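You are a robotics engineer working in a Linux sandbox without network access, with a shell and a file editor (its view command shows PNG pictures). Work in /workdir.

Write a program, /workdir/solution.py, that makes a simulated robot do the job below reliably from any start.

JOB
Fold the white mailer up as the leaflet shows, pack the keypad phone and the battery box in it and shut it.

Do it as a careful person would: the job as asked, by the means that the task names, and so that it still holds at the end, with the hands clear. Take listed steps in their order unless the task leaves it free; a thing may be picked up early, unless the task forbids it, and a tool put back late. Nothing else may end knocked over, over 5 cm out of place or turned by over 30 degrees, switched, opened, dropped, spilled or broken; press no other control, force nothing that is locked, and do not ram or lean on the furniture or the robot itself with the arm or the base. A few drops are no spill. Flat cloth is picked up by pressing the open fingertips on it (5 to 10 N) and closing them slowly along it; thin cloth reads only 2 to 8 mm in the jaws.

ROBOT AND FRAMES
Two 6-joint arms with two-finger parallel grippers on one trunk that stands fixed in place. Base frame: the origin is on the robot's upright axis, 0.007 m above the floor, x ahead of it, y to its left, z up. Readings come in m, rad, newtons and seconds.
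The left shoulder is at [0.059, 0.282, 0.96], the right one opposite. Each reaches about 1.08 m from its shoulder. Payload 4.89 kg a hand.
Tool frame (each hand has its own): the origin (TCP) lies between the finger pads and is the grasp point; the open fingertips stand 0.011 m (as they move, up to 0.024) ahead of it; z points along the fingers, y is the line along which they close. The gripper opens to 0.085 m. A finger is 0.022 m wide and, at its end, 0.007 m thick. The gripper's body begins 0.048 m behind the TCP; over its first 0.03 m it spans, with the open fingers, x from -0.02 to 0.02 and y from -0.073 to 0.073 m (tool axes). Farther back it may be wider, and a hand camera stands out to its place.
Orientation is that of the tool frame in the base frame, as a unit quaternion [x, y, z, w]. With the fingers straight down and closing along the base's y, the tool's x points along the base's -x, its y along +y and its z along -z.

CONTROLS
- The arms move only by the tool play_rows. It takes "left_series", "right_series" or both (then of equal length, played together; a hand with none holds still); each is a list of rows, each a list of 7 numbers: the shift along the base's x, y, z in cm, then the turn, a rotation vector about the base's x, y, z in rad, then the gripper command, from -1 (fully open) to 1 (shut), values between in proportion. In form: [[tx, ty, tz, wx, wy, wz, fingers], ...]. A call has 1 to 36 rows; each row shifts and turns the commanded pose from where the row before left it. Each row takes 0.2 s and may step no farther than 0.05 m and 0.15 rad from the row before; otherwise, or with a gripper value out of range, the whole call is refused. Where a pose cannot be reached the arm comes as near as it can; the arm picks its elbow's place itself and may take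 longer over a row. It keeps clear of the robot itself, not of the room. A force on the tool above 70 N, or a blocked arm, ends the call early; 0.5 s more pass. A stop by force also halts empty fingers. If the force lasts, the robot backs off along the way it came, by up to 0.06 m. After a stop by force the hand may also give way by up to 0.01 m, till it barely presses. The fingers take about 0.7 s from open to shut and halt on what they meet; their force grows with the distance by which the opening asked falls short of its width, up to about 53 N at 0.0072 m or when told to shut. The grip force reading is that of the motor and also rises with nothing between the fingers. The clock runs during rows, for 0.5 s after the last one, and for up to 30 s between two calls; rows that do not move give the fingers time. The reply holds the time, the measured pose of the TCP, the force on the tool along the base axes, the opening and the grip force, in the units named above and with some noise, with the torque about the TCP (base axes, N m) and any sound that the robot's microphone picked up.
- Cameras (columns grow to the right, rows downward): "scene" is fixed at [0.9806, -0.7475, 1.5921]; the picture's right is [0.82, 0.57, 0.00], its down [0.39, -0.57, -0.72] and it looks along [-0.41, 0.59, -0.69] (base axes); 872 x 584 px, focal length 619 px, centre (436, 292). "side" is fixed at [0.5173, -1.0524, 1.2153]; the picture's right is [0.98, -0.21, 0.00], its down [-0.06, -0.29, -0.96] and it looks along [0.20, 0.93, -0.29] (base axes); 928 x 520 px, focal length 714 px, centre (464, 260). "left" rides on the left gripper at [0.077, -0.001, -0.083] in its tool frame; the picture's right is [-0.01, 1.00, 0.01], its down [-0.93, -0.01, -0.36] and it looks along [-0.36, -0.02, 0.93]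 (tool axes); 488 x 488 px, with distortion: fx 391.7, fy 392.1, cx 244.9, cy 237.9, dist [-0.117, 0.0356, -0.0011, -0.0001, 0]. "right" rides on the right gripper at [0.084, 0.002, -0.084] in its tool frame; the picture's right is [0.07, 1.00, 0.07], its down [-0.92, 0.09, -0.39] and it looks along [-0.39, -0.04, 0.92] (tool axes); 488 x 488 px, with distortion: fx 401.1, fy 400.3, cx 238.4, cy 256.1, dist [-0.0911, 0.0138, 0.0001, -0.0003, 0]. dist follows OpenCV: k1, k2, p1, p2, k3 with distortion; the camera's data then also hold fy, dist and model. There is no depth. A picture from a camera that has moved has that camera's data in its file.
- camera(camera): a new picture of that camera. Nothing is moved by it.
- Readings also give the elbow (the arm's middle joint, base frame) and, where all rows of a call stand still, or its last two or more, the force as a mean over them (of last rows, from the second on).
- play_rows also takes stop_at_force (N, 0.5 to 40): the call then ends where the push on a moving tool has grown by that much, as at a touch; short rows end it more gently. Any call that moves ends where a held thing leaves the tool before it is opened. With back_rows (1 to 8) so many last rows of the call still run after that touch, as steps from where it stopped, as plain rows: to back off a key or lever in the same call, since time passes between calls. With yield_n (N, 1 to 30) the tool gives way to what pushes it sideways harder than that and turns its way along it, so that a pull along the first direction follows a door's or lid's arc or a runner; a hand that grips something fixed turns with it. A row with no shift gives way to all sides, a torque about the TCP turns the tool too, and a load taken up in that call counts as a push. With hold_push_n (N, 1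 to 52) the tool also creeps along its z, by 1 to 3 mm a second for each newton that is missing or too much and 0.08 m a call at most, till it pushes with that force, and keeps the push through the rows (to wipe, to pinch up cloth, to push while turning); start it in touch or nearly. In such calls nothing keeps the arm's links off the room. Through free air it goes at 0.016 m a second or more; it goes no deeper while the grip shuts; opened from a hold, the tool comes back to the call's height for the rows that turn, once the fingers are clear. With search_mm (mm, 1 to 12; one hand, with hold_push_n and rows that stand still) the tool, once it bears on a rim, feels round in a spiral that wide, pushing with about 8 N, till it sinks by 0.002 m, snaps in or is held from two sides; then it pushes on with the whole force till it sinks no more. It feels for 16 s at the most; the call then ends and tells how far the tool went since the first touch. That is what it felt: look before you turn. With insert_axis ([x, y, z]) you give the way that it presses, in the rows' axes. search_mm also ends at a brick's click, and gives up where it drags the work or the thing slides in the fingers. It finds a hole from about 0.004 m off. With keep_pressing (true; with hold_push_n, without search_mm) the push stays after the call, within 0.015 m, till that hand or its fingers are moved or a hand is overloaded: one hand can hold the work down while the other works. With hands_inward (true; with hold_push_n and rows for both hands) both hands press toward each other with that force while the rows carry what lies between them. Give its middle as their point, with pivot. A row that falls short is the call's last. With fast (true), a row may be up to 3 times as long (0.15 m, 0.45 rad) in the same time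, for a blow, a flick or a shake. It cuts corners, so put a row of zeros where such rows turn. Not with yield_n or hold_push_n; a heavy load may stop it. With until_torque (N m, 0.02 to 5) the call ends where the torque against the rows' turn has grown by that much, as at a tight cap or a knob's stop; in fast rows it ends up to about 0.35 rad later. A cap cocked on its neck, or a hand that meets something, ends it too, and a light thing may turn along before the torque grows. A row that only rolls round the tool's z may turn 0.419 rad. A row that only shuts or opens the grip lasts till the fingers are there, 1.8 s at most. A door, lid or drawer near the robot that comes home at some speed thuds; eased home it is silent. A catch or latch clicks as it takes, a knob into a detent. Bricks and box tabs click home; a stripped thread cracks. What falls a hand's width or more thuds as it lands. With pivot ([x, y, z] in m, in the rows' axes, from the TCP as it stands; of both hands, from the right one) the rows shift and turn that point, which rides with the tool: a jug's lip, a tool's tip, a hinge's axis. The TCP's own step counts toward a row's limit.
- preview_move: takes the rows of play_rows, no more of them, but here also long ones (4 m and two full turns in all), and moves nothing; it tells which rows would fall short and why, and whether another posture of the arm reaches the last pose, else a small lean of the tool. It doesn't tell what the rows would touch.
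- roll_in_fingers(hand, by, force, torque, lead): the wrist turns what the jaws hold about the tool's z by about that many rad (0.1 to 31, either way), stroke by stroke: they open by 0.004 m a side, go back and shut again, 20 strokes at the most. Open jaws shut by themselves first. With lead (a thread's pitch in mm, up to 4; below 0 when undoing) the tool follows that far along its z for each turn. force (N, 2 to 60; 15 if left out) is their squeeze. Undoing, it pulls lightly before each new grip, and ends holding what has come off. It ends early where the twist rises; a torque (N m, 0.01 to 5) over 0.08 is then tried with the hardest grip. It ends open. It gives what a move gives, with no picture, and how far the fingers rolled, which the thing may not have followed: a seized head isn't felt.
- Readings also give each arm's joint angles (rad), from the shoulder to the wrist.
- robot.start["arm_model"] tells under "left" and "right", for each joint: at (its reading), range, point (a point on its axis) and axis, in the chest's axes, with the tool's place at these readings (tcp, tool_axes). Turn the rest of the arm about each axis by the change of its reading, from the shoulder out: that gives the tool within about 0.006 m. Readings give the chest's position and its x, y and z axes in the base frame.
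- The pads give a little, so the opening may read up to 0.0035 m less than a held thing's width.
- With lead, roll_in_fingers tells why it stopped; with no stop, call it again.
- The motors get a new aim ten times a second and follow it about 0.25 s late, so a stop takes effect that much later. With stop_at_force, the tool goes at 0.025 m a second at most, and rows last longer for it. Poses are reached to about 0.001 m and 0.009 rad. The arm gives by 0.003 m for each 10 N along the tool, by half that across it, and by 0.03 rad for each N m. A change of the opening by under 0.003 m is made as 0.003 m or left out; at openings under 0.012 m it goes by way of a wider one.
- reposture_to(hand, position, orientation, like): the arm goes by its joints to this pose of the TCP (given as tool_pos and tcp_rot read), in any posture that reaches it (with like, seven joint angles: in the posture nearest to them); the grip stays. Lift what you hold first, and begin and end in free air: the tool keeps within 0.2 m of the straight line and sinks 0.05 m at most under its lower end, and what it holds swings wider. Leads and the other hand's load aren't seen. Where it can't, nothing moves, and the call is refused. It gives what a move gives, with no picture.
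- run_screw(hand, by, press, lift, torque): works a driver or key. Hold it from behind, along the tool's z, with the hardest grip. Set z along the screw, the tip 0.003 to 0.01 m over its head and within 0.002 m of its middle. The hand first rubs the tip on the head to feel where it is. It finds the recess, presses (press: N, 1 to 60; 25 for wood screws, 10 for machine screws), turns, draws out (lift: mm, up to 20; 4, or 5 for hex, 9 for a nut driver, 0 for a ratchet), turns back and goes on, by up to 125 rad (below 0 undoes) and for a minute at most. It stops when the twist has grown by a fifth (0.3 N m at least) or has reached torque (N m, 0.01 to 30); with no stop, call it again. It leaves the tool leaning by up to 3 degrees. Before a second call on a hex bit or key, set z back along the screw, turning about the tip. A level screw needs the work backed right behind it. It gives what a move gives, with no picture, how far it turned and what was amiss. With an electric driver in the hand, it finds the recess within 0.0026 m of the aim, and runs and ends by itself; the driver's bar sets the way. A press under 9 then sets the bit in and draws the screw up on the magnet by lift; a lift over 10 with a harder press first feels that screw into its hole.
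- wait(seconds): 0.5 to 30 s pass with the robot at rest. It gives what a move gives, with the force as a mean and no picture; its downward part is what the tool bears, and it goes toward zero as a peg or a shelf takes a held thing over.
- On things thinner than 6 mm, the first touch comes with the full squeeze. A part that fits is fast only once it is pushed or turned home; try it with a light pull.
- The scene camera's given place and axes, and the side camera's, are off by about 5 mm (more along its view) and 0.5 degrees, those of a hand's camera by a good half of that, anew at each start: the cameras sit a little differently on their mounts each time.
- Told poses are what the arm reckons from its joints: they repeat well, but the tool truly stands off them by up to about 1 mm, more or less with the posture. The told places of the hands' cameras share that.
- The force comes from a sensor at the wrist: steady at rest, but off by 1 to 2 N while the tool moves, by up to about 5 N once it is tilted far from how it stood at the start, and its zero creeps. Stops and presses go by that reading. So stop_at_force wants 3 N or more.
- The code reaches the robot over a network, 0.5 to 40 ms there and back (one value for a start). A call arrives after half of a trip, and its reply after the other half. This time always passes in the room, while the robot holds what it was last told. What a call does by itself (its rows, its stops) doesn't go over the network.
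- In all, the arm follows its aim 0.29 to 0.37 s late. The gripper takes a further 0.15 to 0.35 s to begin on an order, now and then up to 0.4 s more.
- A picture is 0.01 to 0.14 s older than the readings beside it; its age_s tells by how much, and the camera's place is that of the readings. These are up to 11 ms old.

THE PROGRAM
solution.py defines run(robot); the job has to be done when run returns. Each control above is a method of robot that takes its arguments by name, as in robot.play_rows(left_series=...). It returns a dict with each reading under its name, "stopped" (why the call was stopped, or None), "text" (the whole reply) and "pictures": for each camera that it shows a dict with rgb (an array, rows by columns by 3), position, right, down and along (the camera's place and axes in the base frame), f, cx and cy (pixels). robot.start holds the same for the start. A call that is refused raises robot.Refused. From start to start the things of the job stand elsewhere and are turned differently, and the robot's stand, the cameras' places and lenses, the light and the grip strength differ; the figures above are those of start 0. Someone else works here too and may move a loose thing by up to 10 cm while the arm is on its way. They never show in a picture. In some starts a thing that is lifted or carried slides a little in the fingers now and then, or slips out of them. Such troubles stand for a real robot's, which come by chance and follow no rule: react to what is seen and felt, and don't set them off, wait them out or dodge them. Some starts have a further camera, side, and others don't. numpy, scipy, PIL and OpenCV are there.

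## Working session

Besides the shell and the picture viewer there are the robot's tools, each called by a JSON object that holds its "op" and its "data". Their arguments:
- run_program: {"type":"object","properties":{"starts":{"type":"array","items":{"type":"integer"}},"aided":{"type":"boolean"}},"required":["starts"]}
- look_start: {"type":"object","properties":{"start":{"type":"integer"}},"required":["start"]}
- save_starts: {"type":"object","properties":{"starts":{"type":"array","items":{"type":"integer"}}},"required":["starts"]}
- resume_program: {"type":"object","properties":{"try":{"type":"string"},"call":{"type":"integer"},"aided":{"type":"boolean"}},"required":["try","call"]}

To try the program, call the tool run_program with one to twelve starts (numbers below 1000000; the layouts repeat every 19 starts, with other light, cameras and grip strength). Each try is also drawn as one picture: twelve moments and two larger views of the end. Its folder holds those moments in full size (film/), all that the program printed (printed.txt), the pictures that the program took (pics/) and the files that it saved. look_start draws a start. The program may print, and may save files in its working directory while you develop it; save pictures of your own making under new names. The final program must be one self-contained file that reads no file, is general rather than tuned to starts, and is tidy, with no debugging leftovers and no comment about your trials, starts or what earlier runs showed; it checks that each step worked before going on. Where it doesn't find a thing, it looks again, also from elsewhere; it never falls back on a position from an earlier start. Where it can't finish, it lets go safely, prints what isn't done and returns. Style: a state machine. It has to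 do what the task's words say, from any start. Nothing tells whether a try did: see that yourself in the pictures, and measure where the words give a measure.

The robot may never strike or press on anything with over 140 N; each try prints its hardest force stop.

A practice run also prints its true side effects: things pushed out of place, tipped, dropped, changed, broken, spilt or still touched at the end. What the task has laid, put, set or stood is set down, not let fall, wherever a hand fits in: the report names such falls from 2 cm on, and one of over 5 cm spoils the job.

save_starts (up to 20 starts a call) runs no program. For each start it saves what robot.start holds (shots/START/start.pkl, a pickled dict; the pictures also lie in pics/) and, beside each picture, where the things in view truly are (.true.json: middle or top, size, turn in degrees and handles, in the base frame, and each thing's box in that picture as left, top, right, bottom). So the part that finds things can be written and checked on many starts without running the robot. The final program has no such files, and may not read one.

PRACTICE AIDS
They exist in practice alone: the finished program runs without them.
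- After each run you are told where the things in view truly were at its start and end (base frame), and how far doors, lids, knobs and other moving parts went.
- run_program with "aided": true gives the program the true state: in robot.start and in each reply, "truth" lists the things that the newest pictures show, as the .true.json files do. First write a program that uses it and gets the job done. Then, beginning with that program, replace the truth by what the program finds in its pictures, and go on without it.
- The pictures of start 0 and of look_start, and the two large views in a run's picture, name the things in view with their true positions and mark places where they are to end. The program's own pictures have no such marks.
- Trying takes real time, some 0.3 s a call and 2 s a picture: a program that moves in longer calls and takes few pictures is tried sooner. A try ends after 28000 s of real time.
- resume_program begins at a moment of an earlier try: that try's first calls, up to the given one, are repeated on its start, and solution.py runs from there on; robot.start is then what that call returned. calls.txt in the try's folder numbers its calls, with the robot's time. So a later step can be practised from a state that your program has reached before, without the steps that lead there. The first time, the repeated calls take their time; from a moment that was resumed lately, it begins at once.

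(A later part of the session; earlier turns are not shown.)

```bash
cd /workdir && wc -l src/*.py && cat src/a_core.py src/b_model.py
```

```text
  229 src/a_core.py
  125 src/b_model.py
  243 src/c_vision.py
  109 src/d_table.py
   92 src/e_plan.py
  269 src/f_job.py
  313 src/g_steps.py
   79 src/z_dev.py
 1459 total
"""Fold a roll-end mailer, pack a phone and a battery box in it, and shut it.

Lengths are in millimetres and angles in degrees; only Rig speaks the robot's units.
"""
import cv2
import numpy as np
from scipy import ndimage, sparse
from scipy.spatial.transform import Rotation

HANDS = ("left", "right")
OTHER = {"left": "right", "right": "left"}
HAND_OF_SIDE = {-1: "left", 1: "right"}
RIGHT, BACK, LEFT, FRONT = 0.0, 90.0, 180.0, -90.0


class Trouble(Exception):
    """A step cannot be carried out."""


def sin(a):
    return np.sin(np.radians(a))


def cos(a):
    return np.cos(np.radians(a))


def bearing(v):
    return np.degrees(np.arctan2(v[1], v[0]))


def unit(a):
    return np.array([cos(a), sin(a)])


def wrap(a, period=360.0):
    return (a + period / 2) % period - period / 2


def turn_z(a):
    return np.array([[cos(a), -sin(a), 0.0], [sin(a), cos(a), 0.0], [0.0, 0.0, 1.0]])


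# ---------------------------------------------------------------- poses
# A pose is [x, y, z, heading, lean x, lean y, opening]: the point between the fingertips,
# the side on which the hand's camera stands, and the way the hand leans from upright.

class Frame:
    """A level frame on the table."""

    def __init__(self, x, y, z, yaw):
        self.origin = np.array([x, y, z], float)
        self.yaw = float(yaw)
        self.axes = turn_z(yaw)

    def to_base(self, points):
        return np.asarray(points, float) @ self.axes.T + self.origin

    def to_local(self, points):
        return (np.asarray(points, float) - self.origin) @ self.axes

    def pose(self, tip, heading, lean=(0, 0), opening=0):
        return np.r_[self.to_base(tip), heading + self.yaw, self.axes[:2, :2] @ lean, opening]


def tip_ahead(opening):
    return np.interp(opening, [0, 20, 40, 60, 85], [24, 23.8, 22.3, 18.8, 11])


def tool_of(pose):
    """The TCP's place and the tool's rotation at a pose."""
    swing = Rotation.from_rotvec([-pose[5], pose[4], 0], degrees=True)
    rot = swing * Rotation.from_euler("xz", [180, pose[3]], degrees=True)
    return pose[:3] - rot.apply([0, 0, tip_ahead(pose[6])]), rot


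def pose_of(tcp, rot, opening):
    up = rot.apply([0, 0, -1])
    lean = unit(bearing(up)) * np.degrees(np.arctan2(np.hypot(*up[:2]), up[2]))
    swing = Rotation.from_rotvec([-lean[1], lean[0], 0], degrees=True)
    heading = bearing((swing.inv() * rot).apply([1, 0, 0]))
    return np.r_[tcp - up * tip_ahead(opening), heading, lean, opening]


def shifted(pose, by=(0, 0, 0), back=0.0, z=None, opening=None):
    """A pose moved in the base frame, drawn back along the fingers, or given a new height or opening."""
    pose = pose.copy()
    pose[:3] += np.asarray(by) + tool_of(pose)[1].apply([0, 0, -back])
    if z is not None:
        pose[2] = z
    if opening is not None:
        pose[6] = opening
    return pose


def sole(pose):
    """How far the lowest point of the fingertips lies below the point between them."""
    x, y, z = np.abs(tool_of(pose)[1].as_matrix()[2])
    return 8 * x + (pose[6] / 2 + 5) * y + 3 * (np.hypot(x, z) - z)


# ---------------------------------------------------------------- robot

class Rig:
    """Moves the hands through poses and takes pictures."""

    ROW_TIME, ROWS_PER_CALL, ROW_SHIFT, ROW_TURN = 0.2, 36, 48.0, 0.145

    def __init__(self, robot):
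        self.robot = robot
        self.reading = robot.start
        self.aim = {}
        self.mounts = {name: np.zeros(6) for name in robot.start["pictures"]}
        chest = np.array(robot.start["chest position"])
        self.arm_base = {hand: 1000 * (chest + robot.start["arm_model"][hand]["point"][0])[:2]
                         for hand in HANDS}
        self.shoulder_height = 1000 * chest[2]
        for hand in HANDS:
            self.resync(hand, self.opening(hand))

    def opening(self, hand):
        return 1000 * self.reading[hand + "_width"]

    def force(self, hand):
        return np.array(self.reading[hand + "_wrist_force"])

    def pose(self, hand, opening=None):
        """The measured pose of a hand."""
        return self.unwound(hand, pose_of(1000 * np.array(self.reading[hand + "_tool_pos"]),
                                          Rotation.from_quat(self.reading[hand + "_tcp_rot"]),
                                          self.opening(hand) if opening is None else opening))

    def resync(self, hand, opening):
        self.aim[hand] = self.pose(hand, opening)

    def easy_heading(self, hand, point):
        """The heading that leaves the wrist in the middle of its range."""
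        out = point[:2] - self.arm_base[hand]
        offset = np.degrees(np.arcsin(min(1.0, 133 / np.hypot(*out))))
        return bearing(out) + 180 + (offset if hand == "left" else -offset)

    def unwound(self, hand, pose):
        easy = self.easy_heading(hand, pose)
        return np.r_[pose[:3], easy + wrap(pose[3] - easy), pose[4:]]

    def stretch(self, hand, pose):
        """The share of its full length that the arm needs for a pose."""
        tcp, rot = tool_of(pose)
        up = rot.apply([0, 0, -1])
        wrist = tcp + 242 * up
        out = unit(self.easy_heading(hand, wrist) - 180)
        pitch = bearing([up[2], up[:2] @ out])
        return np.hypot((wrist[:2] - self.arm_base[hand]) @ out - 100 * cos(pitch),
                        wrist[2] - self.shoulder_height + 100 * sin(pitch)) / 817

    def within_reach(self, hand, pose):
        """The pose, leant toward the arm's base or away from it as far as is needed to reach it."""
        pose = pose.copy()
        for _ in range(90):
            stretch = self.stretch(hand, pose)
            if 0.225 < stretch < 0.965:
                break
            pose[4:6] += 0.5 * np.sign(stretch - 0.5) * unit(self.easy_heading(hand, pose))
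        return pose

    def track(self, hand, poses, speed):
        """One pose for each row of the way from the present aim through the given poses."""
        track = [self.aim[hand]]
        for goal in poses:
            start, goal = track[-1], self.unwound(hand, self.within_reach(hand, goal))
            count = max(1, int(np.ceil(np.linalg.norm(goal[:3] - start[:3]) / (speed * self.ROW_TIME))))
            while True:
                leg = np.linspace(start, goal, count + 1)
                rows = np.array(self.rows(leg))
                excess = max(10 * np.linalg.norm(rows[:, :3], axis=1).max() / self.ROW_SHIFT,
                             np.linalg.norm(rows[:, 3:6], axis=1).max() / self.ROW_TURN)
                if excess <= 1:
                    break
                count = int(np.ceil(count * excess))
            track += list(leg[1:])
        return track

    @staticmethod
    def rows(track):
        tools = [tool_of(pose) for pose in track]
        return [np.r_[(p1 - p0) / 10, (r1 * r0.inv()).as_rotvec(), np.clip(1 - pose[6] / 42.5, -1, 1)].tolist()
                for (p0, r0), (p1, r1), pose in zip(tools, tools[1:], track[1:])]

    @staticmethod
    def nearest_on(track, pose):
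        fine = np.vstack([np.linspace(a, b, 30) for a, b in zip(track, track[1:])])
        return fine[np.linalg.norm(fine[:, :6] - pose[:6], axis=1).argmin()]

    def trim(self, hand):
        """In free air, let the reckoned aim drift toward where the hand is measured to be."""
        self.aim[hand] = 0.85 * self.aim[hand] + 0.15 * self.pose(hand, self.aim[hand][6])

    def move(self, hand, *poses, **options):
        return self.move_hands({hand: poses}, **options)

    def move_hands(self, ways, speed=240.0, still=0, **options):
        """Play the hands' ways together; True if they were followed to the end."""
        tracks = {hand: self.track(hand, poses, speed) for hand, poses in ways.items()}
        length = max(map(len, tracks.values())) + still
        for track in tracks.values():
            track += [track[-1]] * (length - len(track))
        for first in range(0, length - 1, self.ROWS_PER_CALL):
            parts = {hand: track[first:first + self.ROWS_PER_CALL + 1] for hand, track in tracks.items()}
            series = {hand + "_series": self.rows(part) for hand, part in parts.items()}
            self.reading = self.robot.play_rows(**series, **options)
            cut_short = self.reading["stopped"] or "out of reach" in self.reading["text"]
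            for hand, part in parts.items():
                self.aim[hand] = part[-1]
                if "on the row's line" in self.reading["text"]:
                    self.aim[hand] = self.nearest_on(part, self.pose(hand, part[-1][6]))
                elif cut_short:
                    self.resync(hand, part[-1][6])
            if cut_short:
                for hand in set(HANDS) - set(ways):
                    if self.reading["stopped"]:
                        self.resync(hand, self.aim[hand][6])
                return False
        return True

    def wait(self, seconds):
        self.reading = self.robot.wait(seconds=seconds)

    def look(self, camera):
        return View(camera, self.robot.camera(camera=camera)["pictures"][camera], self.mounts[camera])


# ---------------------------------------------------------------- the mailer
# Its frame: the origin under the middle of the floor panel, y toward the lid, z up.

CARD = 3.0
WALL_Y, WALL_H, EAR_X, EAR_L = 54.0, 59.0, 90.0, 50.0
SIDE_X, TOP_W, INNER_H = 93.3, 6.7, 57.5
LID_L, WING_X, WING_L, FLAP_L = 104.6, 82.0, 50.5, 53.4
SIDE_END = SIDE_X + WALL_H + TOP_W + INNER_H
FLAP_END = WALL_Y + WALL_H + LID_L + FLAP_L
RIM_Z = WALL_H + CARD / 2


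class Panel:
    """A panel of the flat blank: where it hinges on its parent, and its runs of cut edge.

    Its rim is sampled all round; between the runs lie creases and slits.
    """

    def __init__(self, parent, hinge, cuts):
        self.parent = parent
        self.hinge = np.r_[hinge, CARD / 2]
        self.axis = np.r_[unit(bearing(hinge) - 90), 0]
        outline = np.vstack(cuts).astype(float)
        sense = np.sign(cv2.contourArea(outline.astype(np.float32), True))
        is_cut = [k + 1 < len(run) for run in cuts for k in range(len(run))]
        samples = []
        for a, b, cut in zip(outline, np.roll(outline, -1, 0), is_cut):
            count, way = int(round(np.hypot(*(b - a)) / (4 if cut else 8))), bearing(sense * (b - a))
            samples += [(a + (b - a) * (k + 0.5) / count + (not cut) * 0.8 * unit(way - 90), unit(way), cut)
                        for k in range(count)]
        self.points, self.tangents, self.cut = map(np.array, zip(*samples))
        self.corner = outline.min(0) - 2
        self.mask = np.zeros((np.ptp(outline, axis=0)[::-1] + 5).astype(int), np.uint8)
        cv2.fillPoly(self.mask, [np.round(outline - self.corner).astype(np.int32)], 1)

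    def covers(self, points):
        cells = np.clip(np.round(points - self.corner), 0, np.array(self.mask.shape[::-1]) - 1).astype(int)
        return self.mask[cells[:, 1], cells[:, 0]] > 0


def cut_blank():
    def mirrored(run, sx, sy=1):
        return [(sx * x, sy * y) for x, y in run]

    def both_halves(run):
        return run + mirrored(run, -1)[::-1]

    notch = [(11 * cos(a), 11 * sin(a) - 113) for a in (0, 25, 50, 77)]
    flap_corner = [(56 + 22 * cos(a), 249 + 22 * sin(a)) for a in (0, 22, 45, 68, 90)]
    wing = [(83, 116), (90, 117), (100, 122), (110, 129), (120, 140), (127, 151), (132.5, 160), (132.5, 194),
            (83, 212)]
    panels = {
        "floor": Panel(None, (0, WALL_Y), [[p] for p in both_halves([(SIDE_X, -WALL_Y), (SIDE_X, WALL_Y)])]),
        "front": Panel("floor", (0, -WALL_Y), [[(90, -54)], both_halves([(90, -113)] + notch), [(-90, -54)]]),
        "back": Panel("floor", (0, WALL_Y), [[p] for p in both_halves([(90, 54), (90, 113)])]),
        "lid": Panel("back", (0, 113), [[p] for p in both_halves([(82.5, 113), (82.5, 217.6)])]),
        "flap": Panel("lid", (0, 217.6), [both_halves([(78, 217.6)] + flap_corner)]),
    }
    ear = [(90, 57), (136, 57), (140, 61), (140, 96), (115, 109.5), (90, 111.3)]
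    for side in (-1, 1):
        for wall, sy in (("front", -1), ("back", 1)):
            run = mirrored(ear, side, sy)
            panels[wall + " ear", side] = Panel(wall, (side * EAR_X, 0), [run[:1], run[1:]])
        outer = [[(SIDE_X, -55.5)], [(140, -55.5), (152.3, -55.5)], [(152.3, 55.5), (140, 55.5)], [(SIDE_X, 55.5)]]
        top = [[(152.3, -51.5), (159, -51.5)], [(159, 51.5), (152.3, 51.5)]]
        inner = [[(159, -51.5), (SIDE_END, -48.7), (SIDE_END, -41)], [(SIDE_END, -16), (SIDE_END, 16)],
                 [(SIDE_END, 41), (SIDE_END, 48.7), (159, 51.5)]]
        panels["outer", side] = Panel("floor", (side * SIDE_X, 0), [mirrored(r, side) for r in outer])
        panels["top", side] = Panel(("outer", side), (side * 152.3, 0), [mirrored(r, side) for r in top])
        panels["inner", side] = Panel(("top", side), (side * 159, 0), [mirrored(r, side) for r in inner])
        panels["wing", side] = Panel("lid", (side * WING_X, 0), [mirrored(wing, side)])
    return panels


PANELS = cut_blank()
RIM_PANELS = [name for name, panel in PANELS.items() for _ in panel.points]
RIM_IS_CUT = np.concatenate([panel.cut for panel in PANELS.values()])
OUTLINE = np.vstack([panel.points for panel in PANELS.values()])[RIM_IS_CUT]
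OUTLINE_NORMALS = np.vstack([panel.tangents for panel in PANELS.values()])[RIM_IS_CUT] @ [[0, -1], [1, 0]]


def fold_panels(frame, folds):
    """For each panel, the rotation and shift that take its flat coordinates to the base frame."""
    placed = {None: (frame.axes, frame.origin)}
    for name, panel in PANELS.items():
        rot, shift = placed[panel.parent]
        bend = cv2.Rodrigues(panel.axis * np.radians(folds.get(name, 0.0)))[0]
        placed[name] = rot @ bend, shift + rot @ (panel.hinge - bend @ panel.hinge)
    return placed


def rim_seen_from(eye, frame, folds):
    """Points on the rims of the faces turned to the eye, and tangents that keep the card on their left."""
    placed = fold_panels(frame, folds)
    points, tangents = [], []
    for name, panel in PANELS.items():
        rot, shift = placed[name]
        inside = (eye - shift) @ rot[:, 2] > CARD / 2
        points.append(panel.points @ rot[:, :2].T + shift + inside * CARD * rot[:, 2])
        tangents.append(panel.tangents @ rot[:, :2].T * (1 if inside else -1))
    return np.vstack(points), np.vstack(tangents)


def in_sight(eye, frame, folds, doubtful=()):
    """Which rim points show: those that no panel hides and, unless they are cut edge, no panel backs.

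    Panels that hang on a doubtful fold are left out.
    """
    def sure(name):
        return name is None or name not in doubtful and sure(PANELS[name].parent)

    points, tangents = rim_seen_from(eye, frame, folds)
    outward = np.cross(points - eye, tangents)
    probes = points + ~RIM_IS_CUT[:, None] * 5 * outward / np.linalg.norm(outward, axis=1, keepdims=True)
    sure_panels = set(filter(sure, PANELS))
    clear = np.array([name in sure_panels for name in RIM_PANELS])
    for name, (rot, shift) in fold_panels(frame, folds).items():
        if name in sure_panels:
            local, local_eye = (probes - shift) @ rot, (eye - shift) @ rot
            share = (CARD / 2 - local[:, 2]) / (local_eye[2] - local[:, 2] + 1e-9)
            hits = local + share[:, None] * (local_eye - local)
            clear &= ~(((share > 0) | ~RIM_IS_CUT) & (share < 1) & PANELS[name].covers(hits[:, :2]))
    return clear
```

```bash
cd /workdir && cat src/c_vision.py src/d_table.py
```

```text
# ---------------------------------------------------------------- pictures

EDGE_SECTOR = 15


class View:
    """A picture with its camera. The mount, shared by all views of one camera, corrects its told place."""

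    def __init__(self, camera, picture, mount):
        self.camera = camera
        self.mount = mount
        self.told_eye = 1000 * np.array(picture["position"], float)
        told_axes = np.array([picture[key] for key in ("right", "down", "along")]).T
        self.told_axes = Rotation.from_matrix(told_axes).as_matrix()
        self.focal = np.array([picture["f"], picture.get("fy", picture["f"])])
        self.centre = np.array([picture["cx"], picture["cy"]]) - 0.5
        self.distortion = picture.get("dist", np.zeros(5))
        self.rgb = np.asarray(picture["rgb"], np.float32)
        self.smooth = cv2.GaussianBlur(self.rgb, (0, 0), 0.7)

    @property
    def eye(self):
        return self.told_eye + self.told_axes @ self.mount[:3]

    def project(self, points):
        local = (points - self.eye) @ self.told_axes @ cv2.Rodrigues(np.radians(self.mount[3:]))[0]
        x, y = np.moveaxis(np.clip(local[..., :2] / np.maximum(local[..., 2:], 1.0), -4, 4), -1, 0)
        k1, k2, p1, p2, k3 = self.distortion
        r2 = np.minimum(x * x + y * y, 1.5)
        gain = 1 + r2 * (k1 + r2 * (k2 + r2 * k3))
        bent = [x * gain + 2 * p1 * x * y + p2 * (r2 + 2 * x * x), y * gain + p1 * (r2 + 2 * y * y) + 2 * p2 * x * y]
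        return np.stack(bent, -1) * self.focal + self.centre

    def shows(self, pixels, margin=1):
        return np.all((pixels > margin) & (pixels < np.array(self.rgb.shape[1::-1]) - 1 - margin), -1)

    def colours(self, pixels):
        return cv2.remap(self.smooth, pixels.astype(np.float32), None, cv2.INTER_LINEAR,
                         borderMode=cv2.BORDER_REPLICATE)

    def edge_votes(self, point, tolerance):
        """For each direction and pixel: how much the picture speaks for or against a rim of white card there.

        The tolerance is a length at the given point. Where the black hands hide the work there is no vote.
        """
        palest, brightest = self.smooth.min(2), self.smooth.max(2)
        white = np.percentile(palest, 97)
        hidden = cv2.morphologyEx(np.uint8(brightest < 0.36 * white), cv2.MORPH_OPEN, np.ones((5, 5)))
        seen = cv2.dilate(hidden, np.ones((7, 7))) == 0
        near_card = cv2.dilate(np.uint8((palest > 0.45 * white) & (palest > 0.7 * brightest)), np.ones((5, 5)))
        down, right = np.gradient(cv2.GaussianBlur(np.log(self.smooth[..., 2] + 30), (0, 0), 0.7))
        strength = np.clip(np.hypot(right, down) / 0.03 - 0.6, 0, 1) * seen * near_card
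        size = 2 * int(round(tolerance * self.focal[0] / np.linalg.norm(point - self.eye) - 0.5)) + 1
        votes = [cv2.dilate(np.float32(strength * (np.abs(wrap(bearing((right, down)) - direction)) < 24)),
                            np.ones((size, size))) for direction in range(0, 360, EDGE_SECTOR)]
        return (np.array(votes) - 0.4) * seen


class Chart:
    """A level grid over the work area; rows run along y and columns along x."""

    def __init__(self, low, high, z, cell):
        self.low, self.z, self.cell = np.array(low, float), z, cell
        self.size = ((high - self.low) // cell).astype(int)

    @property
    def points(self):
        x, y = np.meshgrid(*(low + self.cell * np.arange(size) for low, size in zip(self.low, self.size)))
        return np.stack([x, y, np.full(x.shape, self.z)], -1)

    def draw(self, view):
        """The view's colours on the grid, and where it has any."""
        pixels = view.project(self.points)
        return view.colours(pixels), view.shows(pixels)

    def cells(self, points):
        """Row and column indices of points."""
        cells = np.round((np.asarray(points)[..., :2] - self.low) / self.cell)
        cells = np.clip(cells, 0, self.size - 1).astype(int)
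        return cells[..., 1], cells[..., 0]


WORK_AREA = (80, -1000), (1360, 1048)


def search_blank(view, z):
    """The place at height z where the picture's bright outline is most like the flat blank's."""
    chart = Chart(*WORK_AREA, z, 8)
    colours, seen = chart.draw(view)
    blue = cv2.GaussianBlur(np.log(colours[..., 2] + 30), (0, 0), 0.8)
    slope = np.stack(np.gradient(blue)[::-1]) * ndimage.binary_erosion(seen, iterations=2)
    spectrum = np.fft.rfft2(slope / (np.hypot(*slope) + 0.04))
    best = -np.inf, None
    for yaw in range(0, 360, 4):
        turn = turn_z(yaw)[:2, :2]
        columns, rows = np.round(OUTLINE @ turn.T / chart.cell).astype(int).T
        stencil = np.zeros(slope.shape)
        for axis in (0, 1):
            np.add.at(stencil[axis], (rows, columns), -OUTLINE_NORMALS @ turn[axis])
        match = np.fft.irfft2((spectrum * np.conj(np.fft.rfft2(stencil))).sum(0), blue.shape) / len(OUTLINE)
        if match.max() > best[0]:
            best = match.max(), Frame(*chart.points[np.unravel_index(match.argmax(), match.shape)], yaw)
    return best


def rim_contrast(view, frame, folds, reach, doubtful):
    """For the rim points in sight: how sharply white gives way to brown or dark at each step across the rim."""
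    points, tangents = rim_seen_from(view.eye, frame, folds)
    pixels = view.project(points)
    along = view.project(points + tangents) - pixels
    inward = np.c_[along[:, 1], -along[:, 0]] / (np.hypot(*along.T)[:, None] + 1e-9)
    index = np.flatnonzero(view.shows(pixels, 3) & in_sight(view.eye, frame, folds, doubtful))
    scale = view.focal[0] / np.linalg.norm(frame.origin - view.eye)
    half = max(3, int(2 * reach * scale))
    steps = np.arange(-half - 2, half + 3) / 2
    contrast = np.zeros((0, len(steps) - 4))
    if len(index):
        colours = view.colours(pixels[index, None] + steps[:, None] * inward[index, None])
        outer, inner = colours[:, :-4] + 10, colours[:, 4:] + 10
        brighter = (inner[..., 2] - outer[..., 2]) / (colours[..., 2].max(1, keepdims=True) + 10)
        contrast = np.maximum(brighter, 0)
    return index, pixels[index], inward[index], steps[2:-2], contrast


def match_rim(view, frame, folds, reach, doubtful):
    """Where the picture shows each rim point's edge: indices, pixels, normals and the count in sight."""
    index, pixels, inward, steps, contrast = rim_contrast(view, frame, folds, reach, doubtful)
    rows = np.arange(len(index))
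    peaks = (contrast[:, 1:-1] >= contrast[:, :-2]) & (contrast[:, 1:-1] > contrast[:, 2:])
    merit = peaks * np.minimum(contrast[:, 1:-1], 0.25) * (1 - 0.5 * (steps[1:-1] / steps[-1]) ** 2)
    at = merit.argmax(1) + 1
    before, peak, after = (contrast[rows, at + k] for k in (-1, 0, 1))
    offset = steps[at] + 0.25 * (after - before) / np.maximum(2 * peak - before - after, 1e-6)
    found = merit.max(1) > 0.07
    return index[found], (pixels + offset[:, None] * inward)[found], inward[found], len(index)


MOUNT_DOUBT = np.array([4.0, 4.0, 4.0, 0.4, 0.4, 0.4])


def fit_mailer(views, frame, folds, free=(), reaches=(8, 4, 2, 2), height=False, mounts=(), doubtful=()):
    """Fit the mailer's place, the free folds and the given camera mounts to the rims in the views.

    Returns the frame, the folds and the share of the rim in sight that the pictures bear out.
    """
    def unpack(values):
        for k, mount in enumerate(mounts):
            mount[:] = values[4 + len(free) + 6 * k:][:6]
        return Frame(*values[:4]), {**folds, **dict(zip(free, values[4:]))}

    def misfit(values, matches):
        state = unpack(values)
        return np.concatenate([((view.project(rim_seen_from(view.eye, *state)[0][index]) - pixels) * inward).sum(1)
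                               for view, (index, pixels, inward, _) in zip(views, matches)])

    values = np.r_[frame.origin, frame.yaw, [folds[name] for name in free], np.ravel(mounts)]
    prior = np.r_[values[:4 + len(free)], np.zeros(6 * len(mounts))]
    doubt = np.r_[20, 20, 30 if height else 1e-3, 10, [15] * len(free), np.tile(MOUNT_DOUBT, len(mounts))]
    for reach in reaches:
        matches = [match_rim(view, *unpack(values), reach, doubtful) for view in views]
        errors = misfit(values, matches)
        slopes = np.stack([misfit(values + 0.01 * step, matches) - errors for step in np.eye(len(values))], 1) / 0.01
        change = np.zeros(len(values))
        for tolerance in np.geomspace(reach, 0.6, 8):
            weights = 0.5 / (1 + ((errors + slopes @ change) / tolerance) ** 2) ** 2
            change = -np.linalg.solve((slopes.T * weights) @ slopes + np.diag(doubt ** -2.0),
                                      (slopes.T * weights) @ errors + (values - prior) / doubt ** 2)
        values = values + change
    support = np.sum(np.abs(misfit(values, matches)) < 1.2) / max(60, sum(match[3] for match in matches))
    return *unpack(values), support


def find_blank(view, heights):
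    """The flat blank's frame in one view, and the share of its rim that is borne out."""
    guess = max((search_blank(view, z) for z in heights), key=lambda found: found[0])[1]
    frame, _, support = fit_mailer([view], guess, {}, reaches=(16, 10, 6, 3, 3), height=True)
    return frame, support


def rim_vote(view, votes, points, tangents):
    """A view's vote on each rim point."""
    pixels = view.project(points)
    along = np.moveaxis(view.project(points + tangents) - pixels, -1, 0)
    sectors = np.round((bearing(along) - 90) / EDGE_SECTOR).astype(int) % len(votes)
    shown = view.shows(pixels)
    columns, rows = np.moveaxis(np.round(pixels).astype(int), -1, 0) * shown
    return votes[sectors, rows, columns] * shown


def poll(ballots, frame, folds, doubtful=()):
    """All votes that the views, each with its edge votes, cast on a state of the mailer."""
    cast = []
    for view, votes in ballots.items():
        used = in_sight(view.eye, frame, folds, doubtful)
        cast.append(rim_vote(view, votes, *(part[used] for part in rim_seen_from(view.eye, frame, folds))))
    return np.concatenate(cast)


def scan_folds(ballots, frame, folds, free):
    """Try the free folds through their whole range, parents first, and keep the angles with most votes."""
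    folds = dict(folds)
    for k, name in enumerate(free):
        def merit(angle):
            return poll(ballots, frame, {**folds, name: angle}, free[k + 1:]).sum() - 0.04 * abs(angle - folds[name])

        ranges = {"floor": (-45, 1, 1), "back": (-4, 100, 1), "lid": (-40, 92, 1)}
        folds[name] = max(np.arange(*ranges.get(name, (-20, 115, 2)), dtype=float), key=merit)
    return folds


def search_place(views, frame, folds, doubtful):
    """The place within a hand's length of the frame for which the sure panels get most votes."""
    steps = np.arange(-130, 131, 10)
    shifts = np.stack(np.meshgrid(steps, steps, 0), -1).reshape(-1, 1, 3)
    frames = [Frame(*frame.origin, frame.yaw + turn) for turn in range(-40, 41, 4)]
    total = np.zeros((len(frames), len(shifts)))
    for view in views:
        votes = view.edge_votes(frame.origin, 6)
        for tally, turned in zip(total, frames):
            used = np.flatnonzero(in_sight(view.eye, turned, folds, doubtful))[::2]
            points, tangents = rim_seen_from(view.eye, turned, folds)
            tally += rim_vote(view, votes, points[used] + shifts, tangents[used]).sum(1)
    turn, shift = np.unravel_index(total.argmax(), total.shape)
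    return Frame(*(frame.origin + shifts[shift, 0]), frames[turn].yaw)


def follow_mailer(views, frame, folds, free):
    """Find the mailer, where it was or nearby, and its free folds; also gives how well the pictures agree."""
    ballots = {view: view.edge_votes(frame.origin, 1.5) for view in views}
    free = [name for name in PANELS if name in free]

    def settle(guess):
        guess = fit_mailer(views, guess, folds, reaches=(10, 5, 2), doubtful=free)[0]
        place, angles, _ = fit_mailer(views, guess, scan_folds(ballots, guess, folds, free), free, reaches=(4, 2, 2))
        votes = poll(ballots, place, angles)
        return place, angles, np.sum(votes > 0) / max(80, np.sum(votes != 0))

    found = settle(frame)
    if found[2] < 0.7:
        found = max(found, settle(search_place(views, frame, folds, free)), key=lambda result: result[2])
    return found


# ---------------------------------------------------------------- the table and what lies on it

def tint(colours):
    """Hue-like coordinates that change little with the light."""
    logs = np.log(colours + 8)
    return np.stack([logs[..., 0] - logs[..., 1], logs[..., 1] - logs[..., 2]], -1)


def table_mask(view, chart, blank):
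    """The cells that have the colour which surrounds the flat blank."""
    ring = np.c_[OUTLINE + 14 * OUTLINE_NORMALS, np.zeros(len(OUTLINE))]
    pixels = view.project(blank.to_base(ring))
    top = np.median(view.colours(pixels[None, view.shows(pixels)])[0], 0)
    colours, seen = chart.draw(view)
    like = np.linalg.norm(tint(colours) - tint(top), axis=-1) < 0.45 * np.linalg.norm(tint(top))
    return like & seen & (colours[..., 0] > 0.35 * top[0])


class Table:
    """The top round the flat blank. Its edge frame lies on the near edge, with y pointing over the top."""

    def __init__(self, views, blank):
        self.chart = chart = Chart(*WORK_AREA, blank.origin[2], 3)
        local = blank.to_local(chart.points).reshape(-1, 3)[:, :2]
        card = np.any([panel.covers(local) for panel in PANELS.values()], 0).reshape(chart.points.shape[:2])
        card = ndimage.binary_dilation(card, iterations=4)
        layers = []
        for view in views:
            colours, seen = chart.draw(view)
            logs = cv2.GaussianBlur(np.log(colours + 8), (0, 0), 0.8)
            layers.append((logs, seen & ~card, table_mask(view, chart, blank)))
        middle = blank.to_base((0, WALL_Y, 0))
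        rough = self.best_border(layers, middle, np.arange(-80, 80, 1.0), np.arange(20, 400, 3.0))[1]
        self.clarity, self.edge = self.best_border(layers, middle, rough.yaw + 90 + np.arange(-1, 1, 0.1),
                                                   rough.to_local(middle)[1] + np.arange(-6, 6, 0.5))
        bare = np.any([top for _, _, top in layers], 0) | card
        for normal in (self.edge.yaw, self.edge.yaw + 180):
            clarity, end = self.best_border(layers, self.edge.to_base((0, 200, 0)), [normal],
                                            np.arange(150, 700, 3.0), 200)
            if clarity > 0.3:
                bare &= end.to_local(chart.points)[..., 1] > 0
        bare = ndimage.binary_closing(bare, iterations=3) | (self.edge.to_local(chart.points)[..., 1] < 10)
        self.room = chart.cell * ndimage.distance_transform_edt(ndimage.binary_fill_holes(bare))

    def best_border(self, layers, point, normals, depths, half_length=450):
        """The straight line, at one of the depths short of the point, along which the top most clearly ends."""
        best = -1.0, None
        for normal in normals:
            feet = point[:2] - depths[:, None] * unit(normal)
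            line = feet[:, None] + np.arange(-half_length, half_length, 6)[:, None] * unit(normal - 90)
            near, far, farther = (self.chart.cells(line + by * unit(normal)) for by in (-4, 4, 10))
            total, count = 0, 0
            for logs, seen, top in layers:
                step = np.linalg.norm(logs[far] - logs[near], axis=-1)
                total = total + step / (step + 0.4) * (seen[near] & seen[far] & top[farther])
                count = count + seen[near]
            score = total.sum(1) / (count.sum(1) + half_length / 6)
            if score.max() > best[0]:
                best = score.max(), Frame(*feet[score.argmax()], point[2], normal - 90)
        return best

    def room_at(self, points):
        """How far points are from anything that stands on the top, or from its ends."""
        return self.room[self.chart.cells(points)]


class Item:
    """A thing to pack: its frame stands on the table under its middle, with x along its length."""

    HEIGHT = 17.0

    def __init__(self, frame, length, width):
        self.frame, self.length, self.width = frame, length, width

    def distance(self, points):
        """How far points lie outside its footprint."""
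        beyond = np.abs(self.frame.to_local(points)[..., :2]) - (self.length / 2, self.width / 2)
        return np.linalg.norm(np.maximum(beyond, 0), axis=-1)


ITEM_LENGTHS = {"phone": (88, 140), "battery box": (66, 110)}
ITEM_WIDTHS = (32, 72)


def find_item(view, name, z, allowed):
    """The named thing lying on a top at height z, where allowed(point) holds, or None."""
    chart = Chart(*WORK_AREA, z + Item.HEIGHT / 2, 1.5)
    colours, seen = chart.draw(view)
    red, green, blue = np.moveaxis(colours + 8, -1, 0)
    if name == "phone":
        coloured = (blue > 1.2 * red) & (blue > 1.1 * green) & (red < 110)
    else:
        coloured = (green > 1.3 * red) & (green > 1.1 * blue)
    coloured = cv2.morphologyEx(np.uint8(coloured & seen), cv2.MORPH_CLOSE, np.ones((7, 7), np.uint8))
    best = 0.75, None
    for contour in cv2.findContours(coloured, cv2.RETR_EXTERNAL, cv2.CHAIN_APPROX_SIMPLE)[0]:
        centre, cells, angle = rect = cv2.minAreaRect(contour)
        frame = Frame(*(chart.low + chart.cell * np.array(centre)), z, angle + 90 * (cells[1] > cells[0]))
        eye = frame.to_local(view.eye)
        length, width = chart.cell * (np.sort(cells)[::-1] + 1) - 0.8 * Item.HEIGHT * np.abs(eye[:2]) / eye[2]
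        corners = np.c_[chart.low + chart.cell * cv2.boxPoints(rect), [chart.z] * 4]
        sized = ITEM_LENGTHS[name][0] < length < ITEM_LENGTHS[name][1] and ITEM_WIDTHS[0] < width < ITEM_WIDTHS[1]
        if sized and view.shows(view.project(corners), 4).all() and allowed(frame.origin):
            squareness = cv2.contourArea(cv2.convexHull(contour)) / np.prod(cells)
            if squareness > best[0]:
                best = squareness, Item(frame, length, width)
    return best[1]
```

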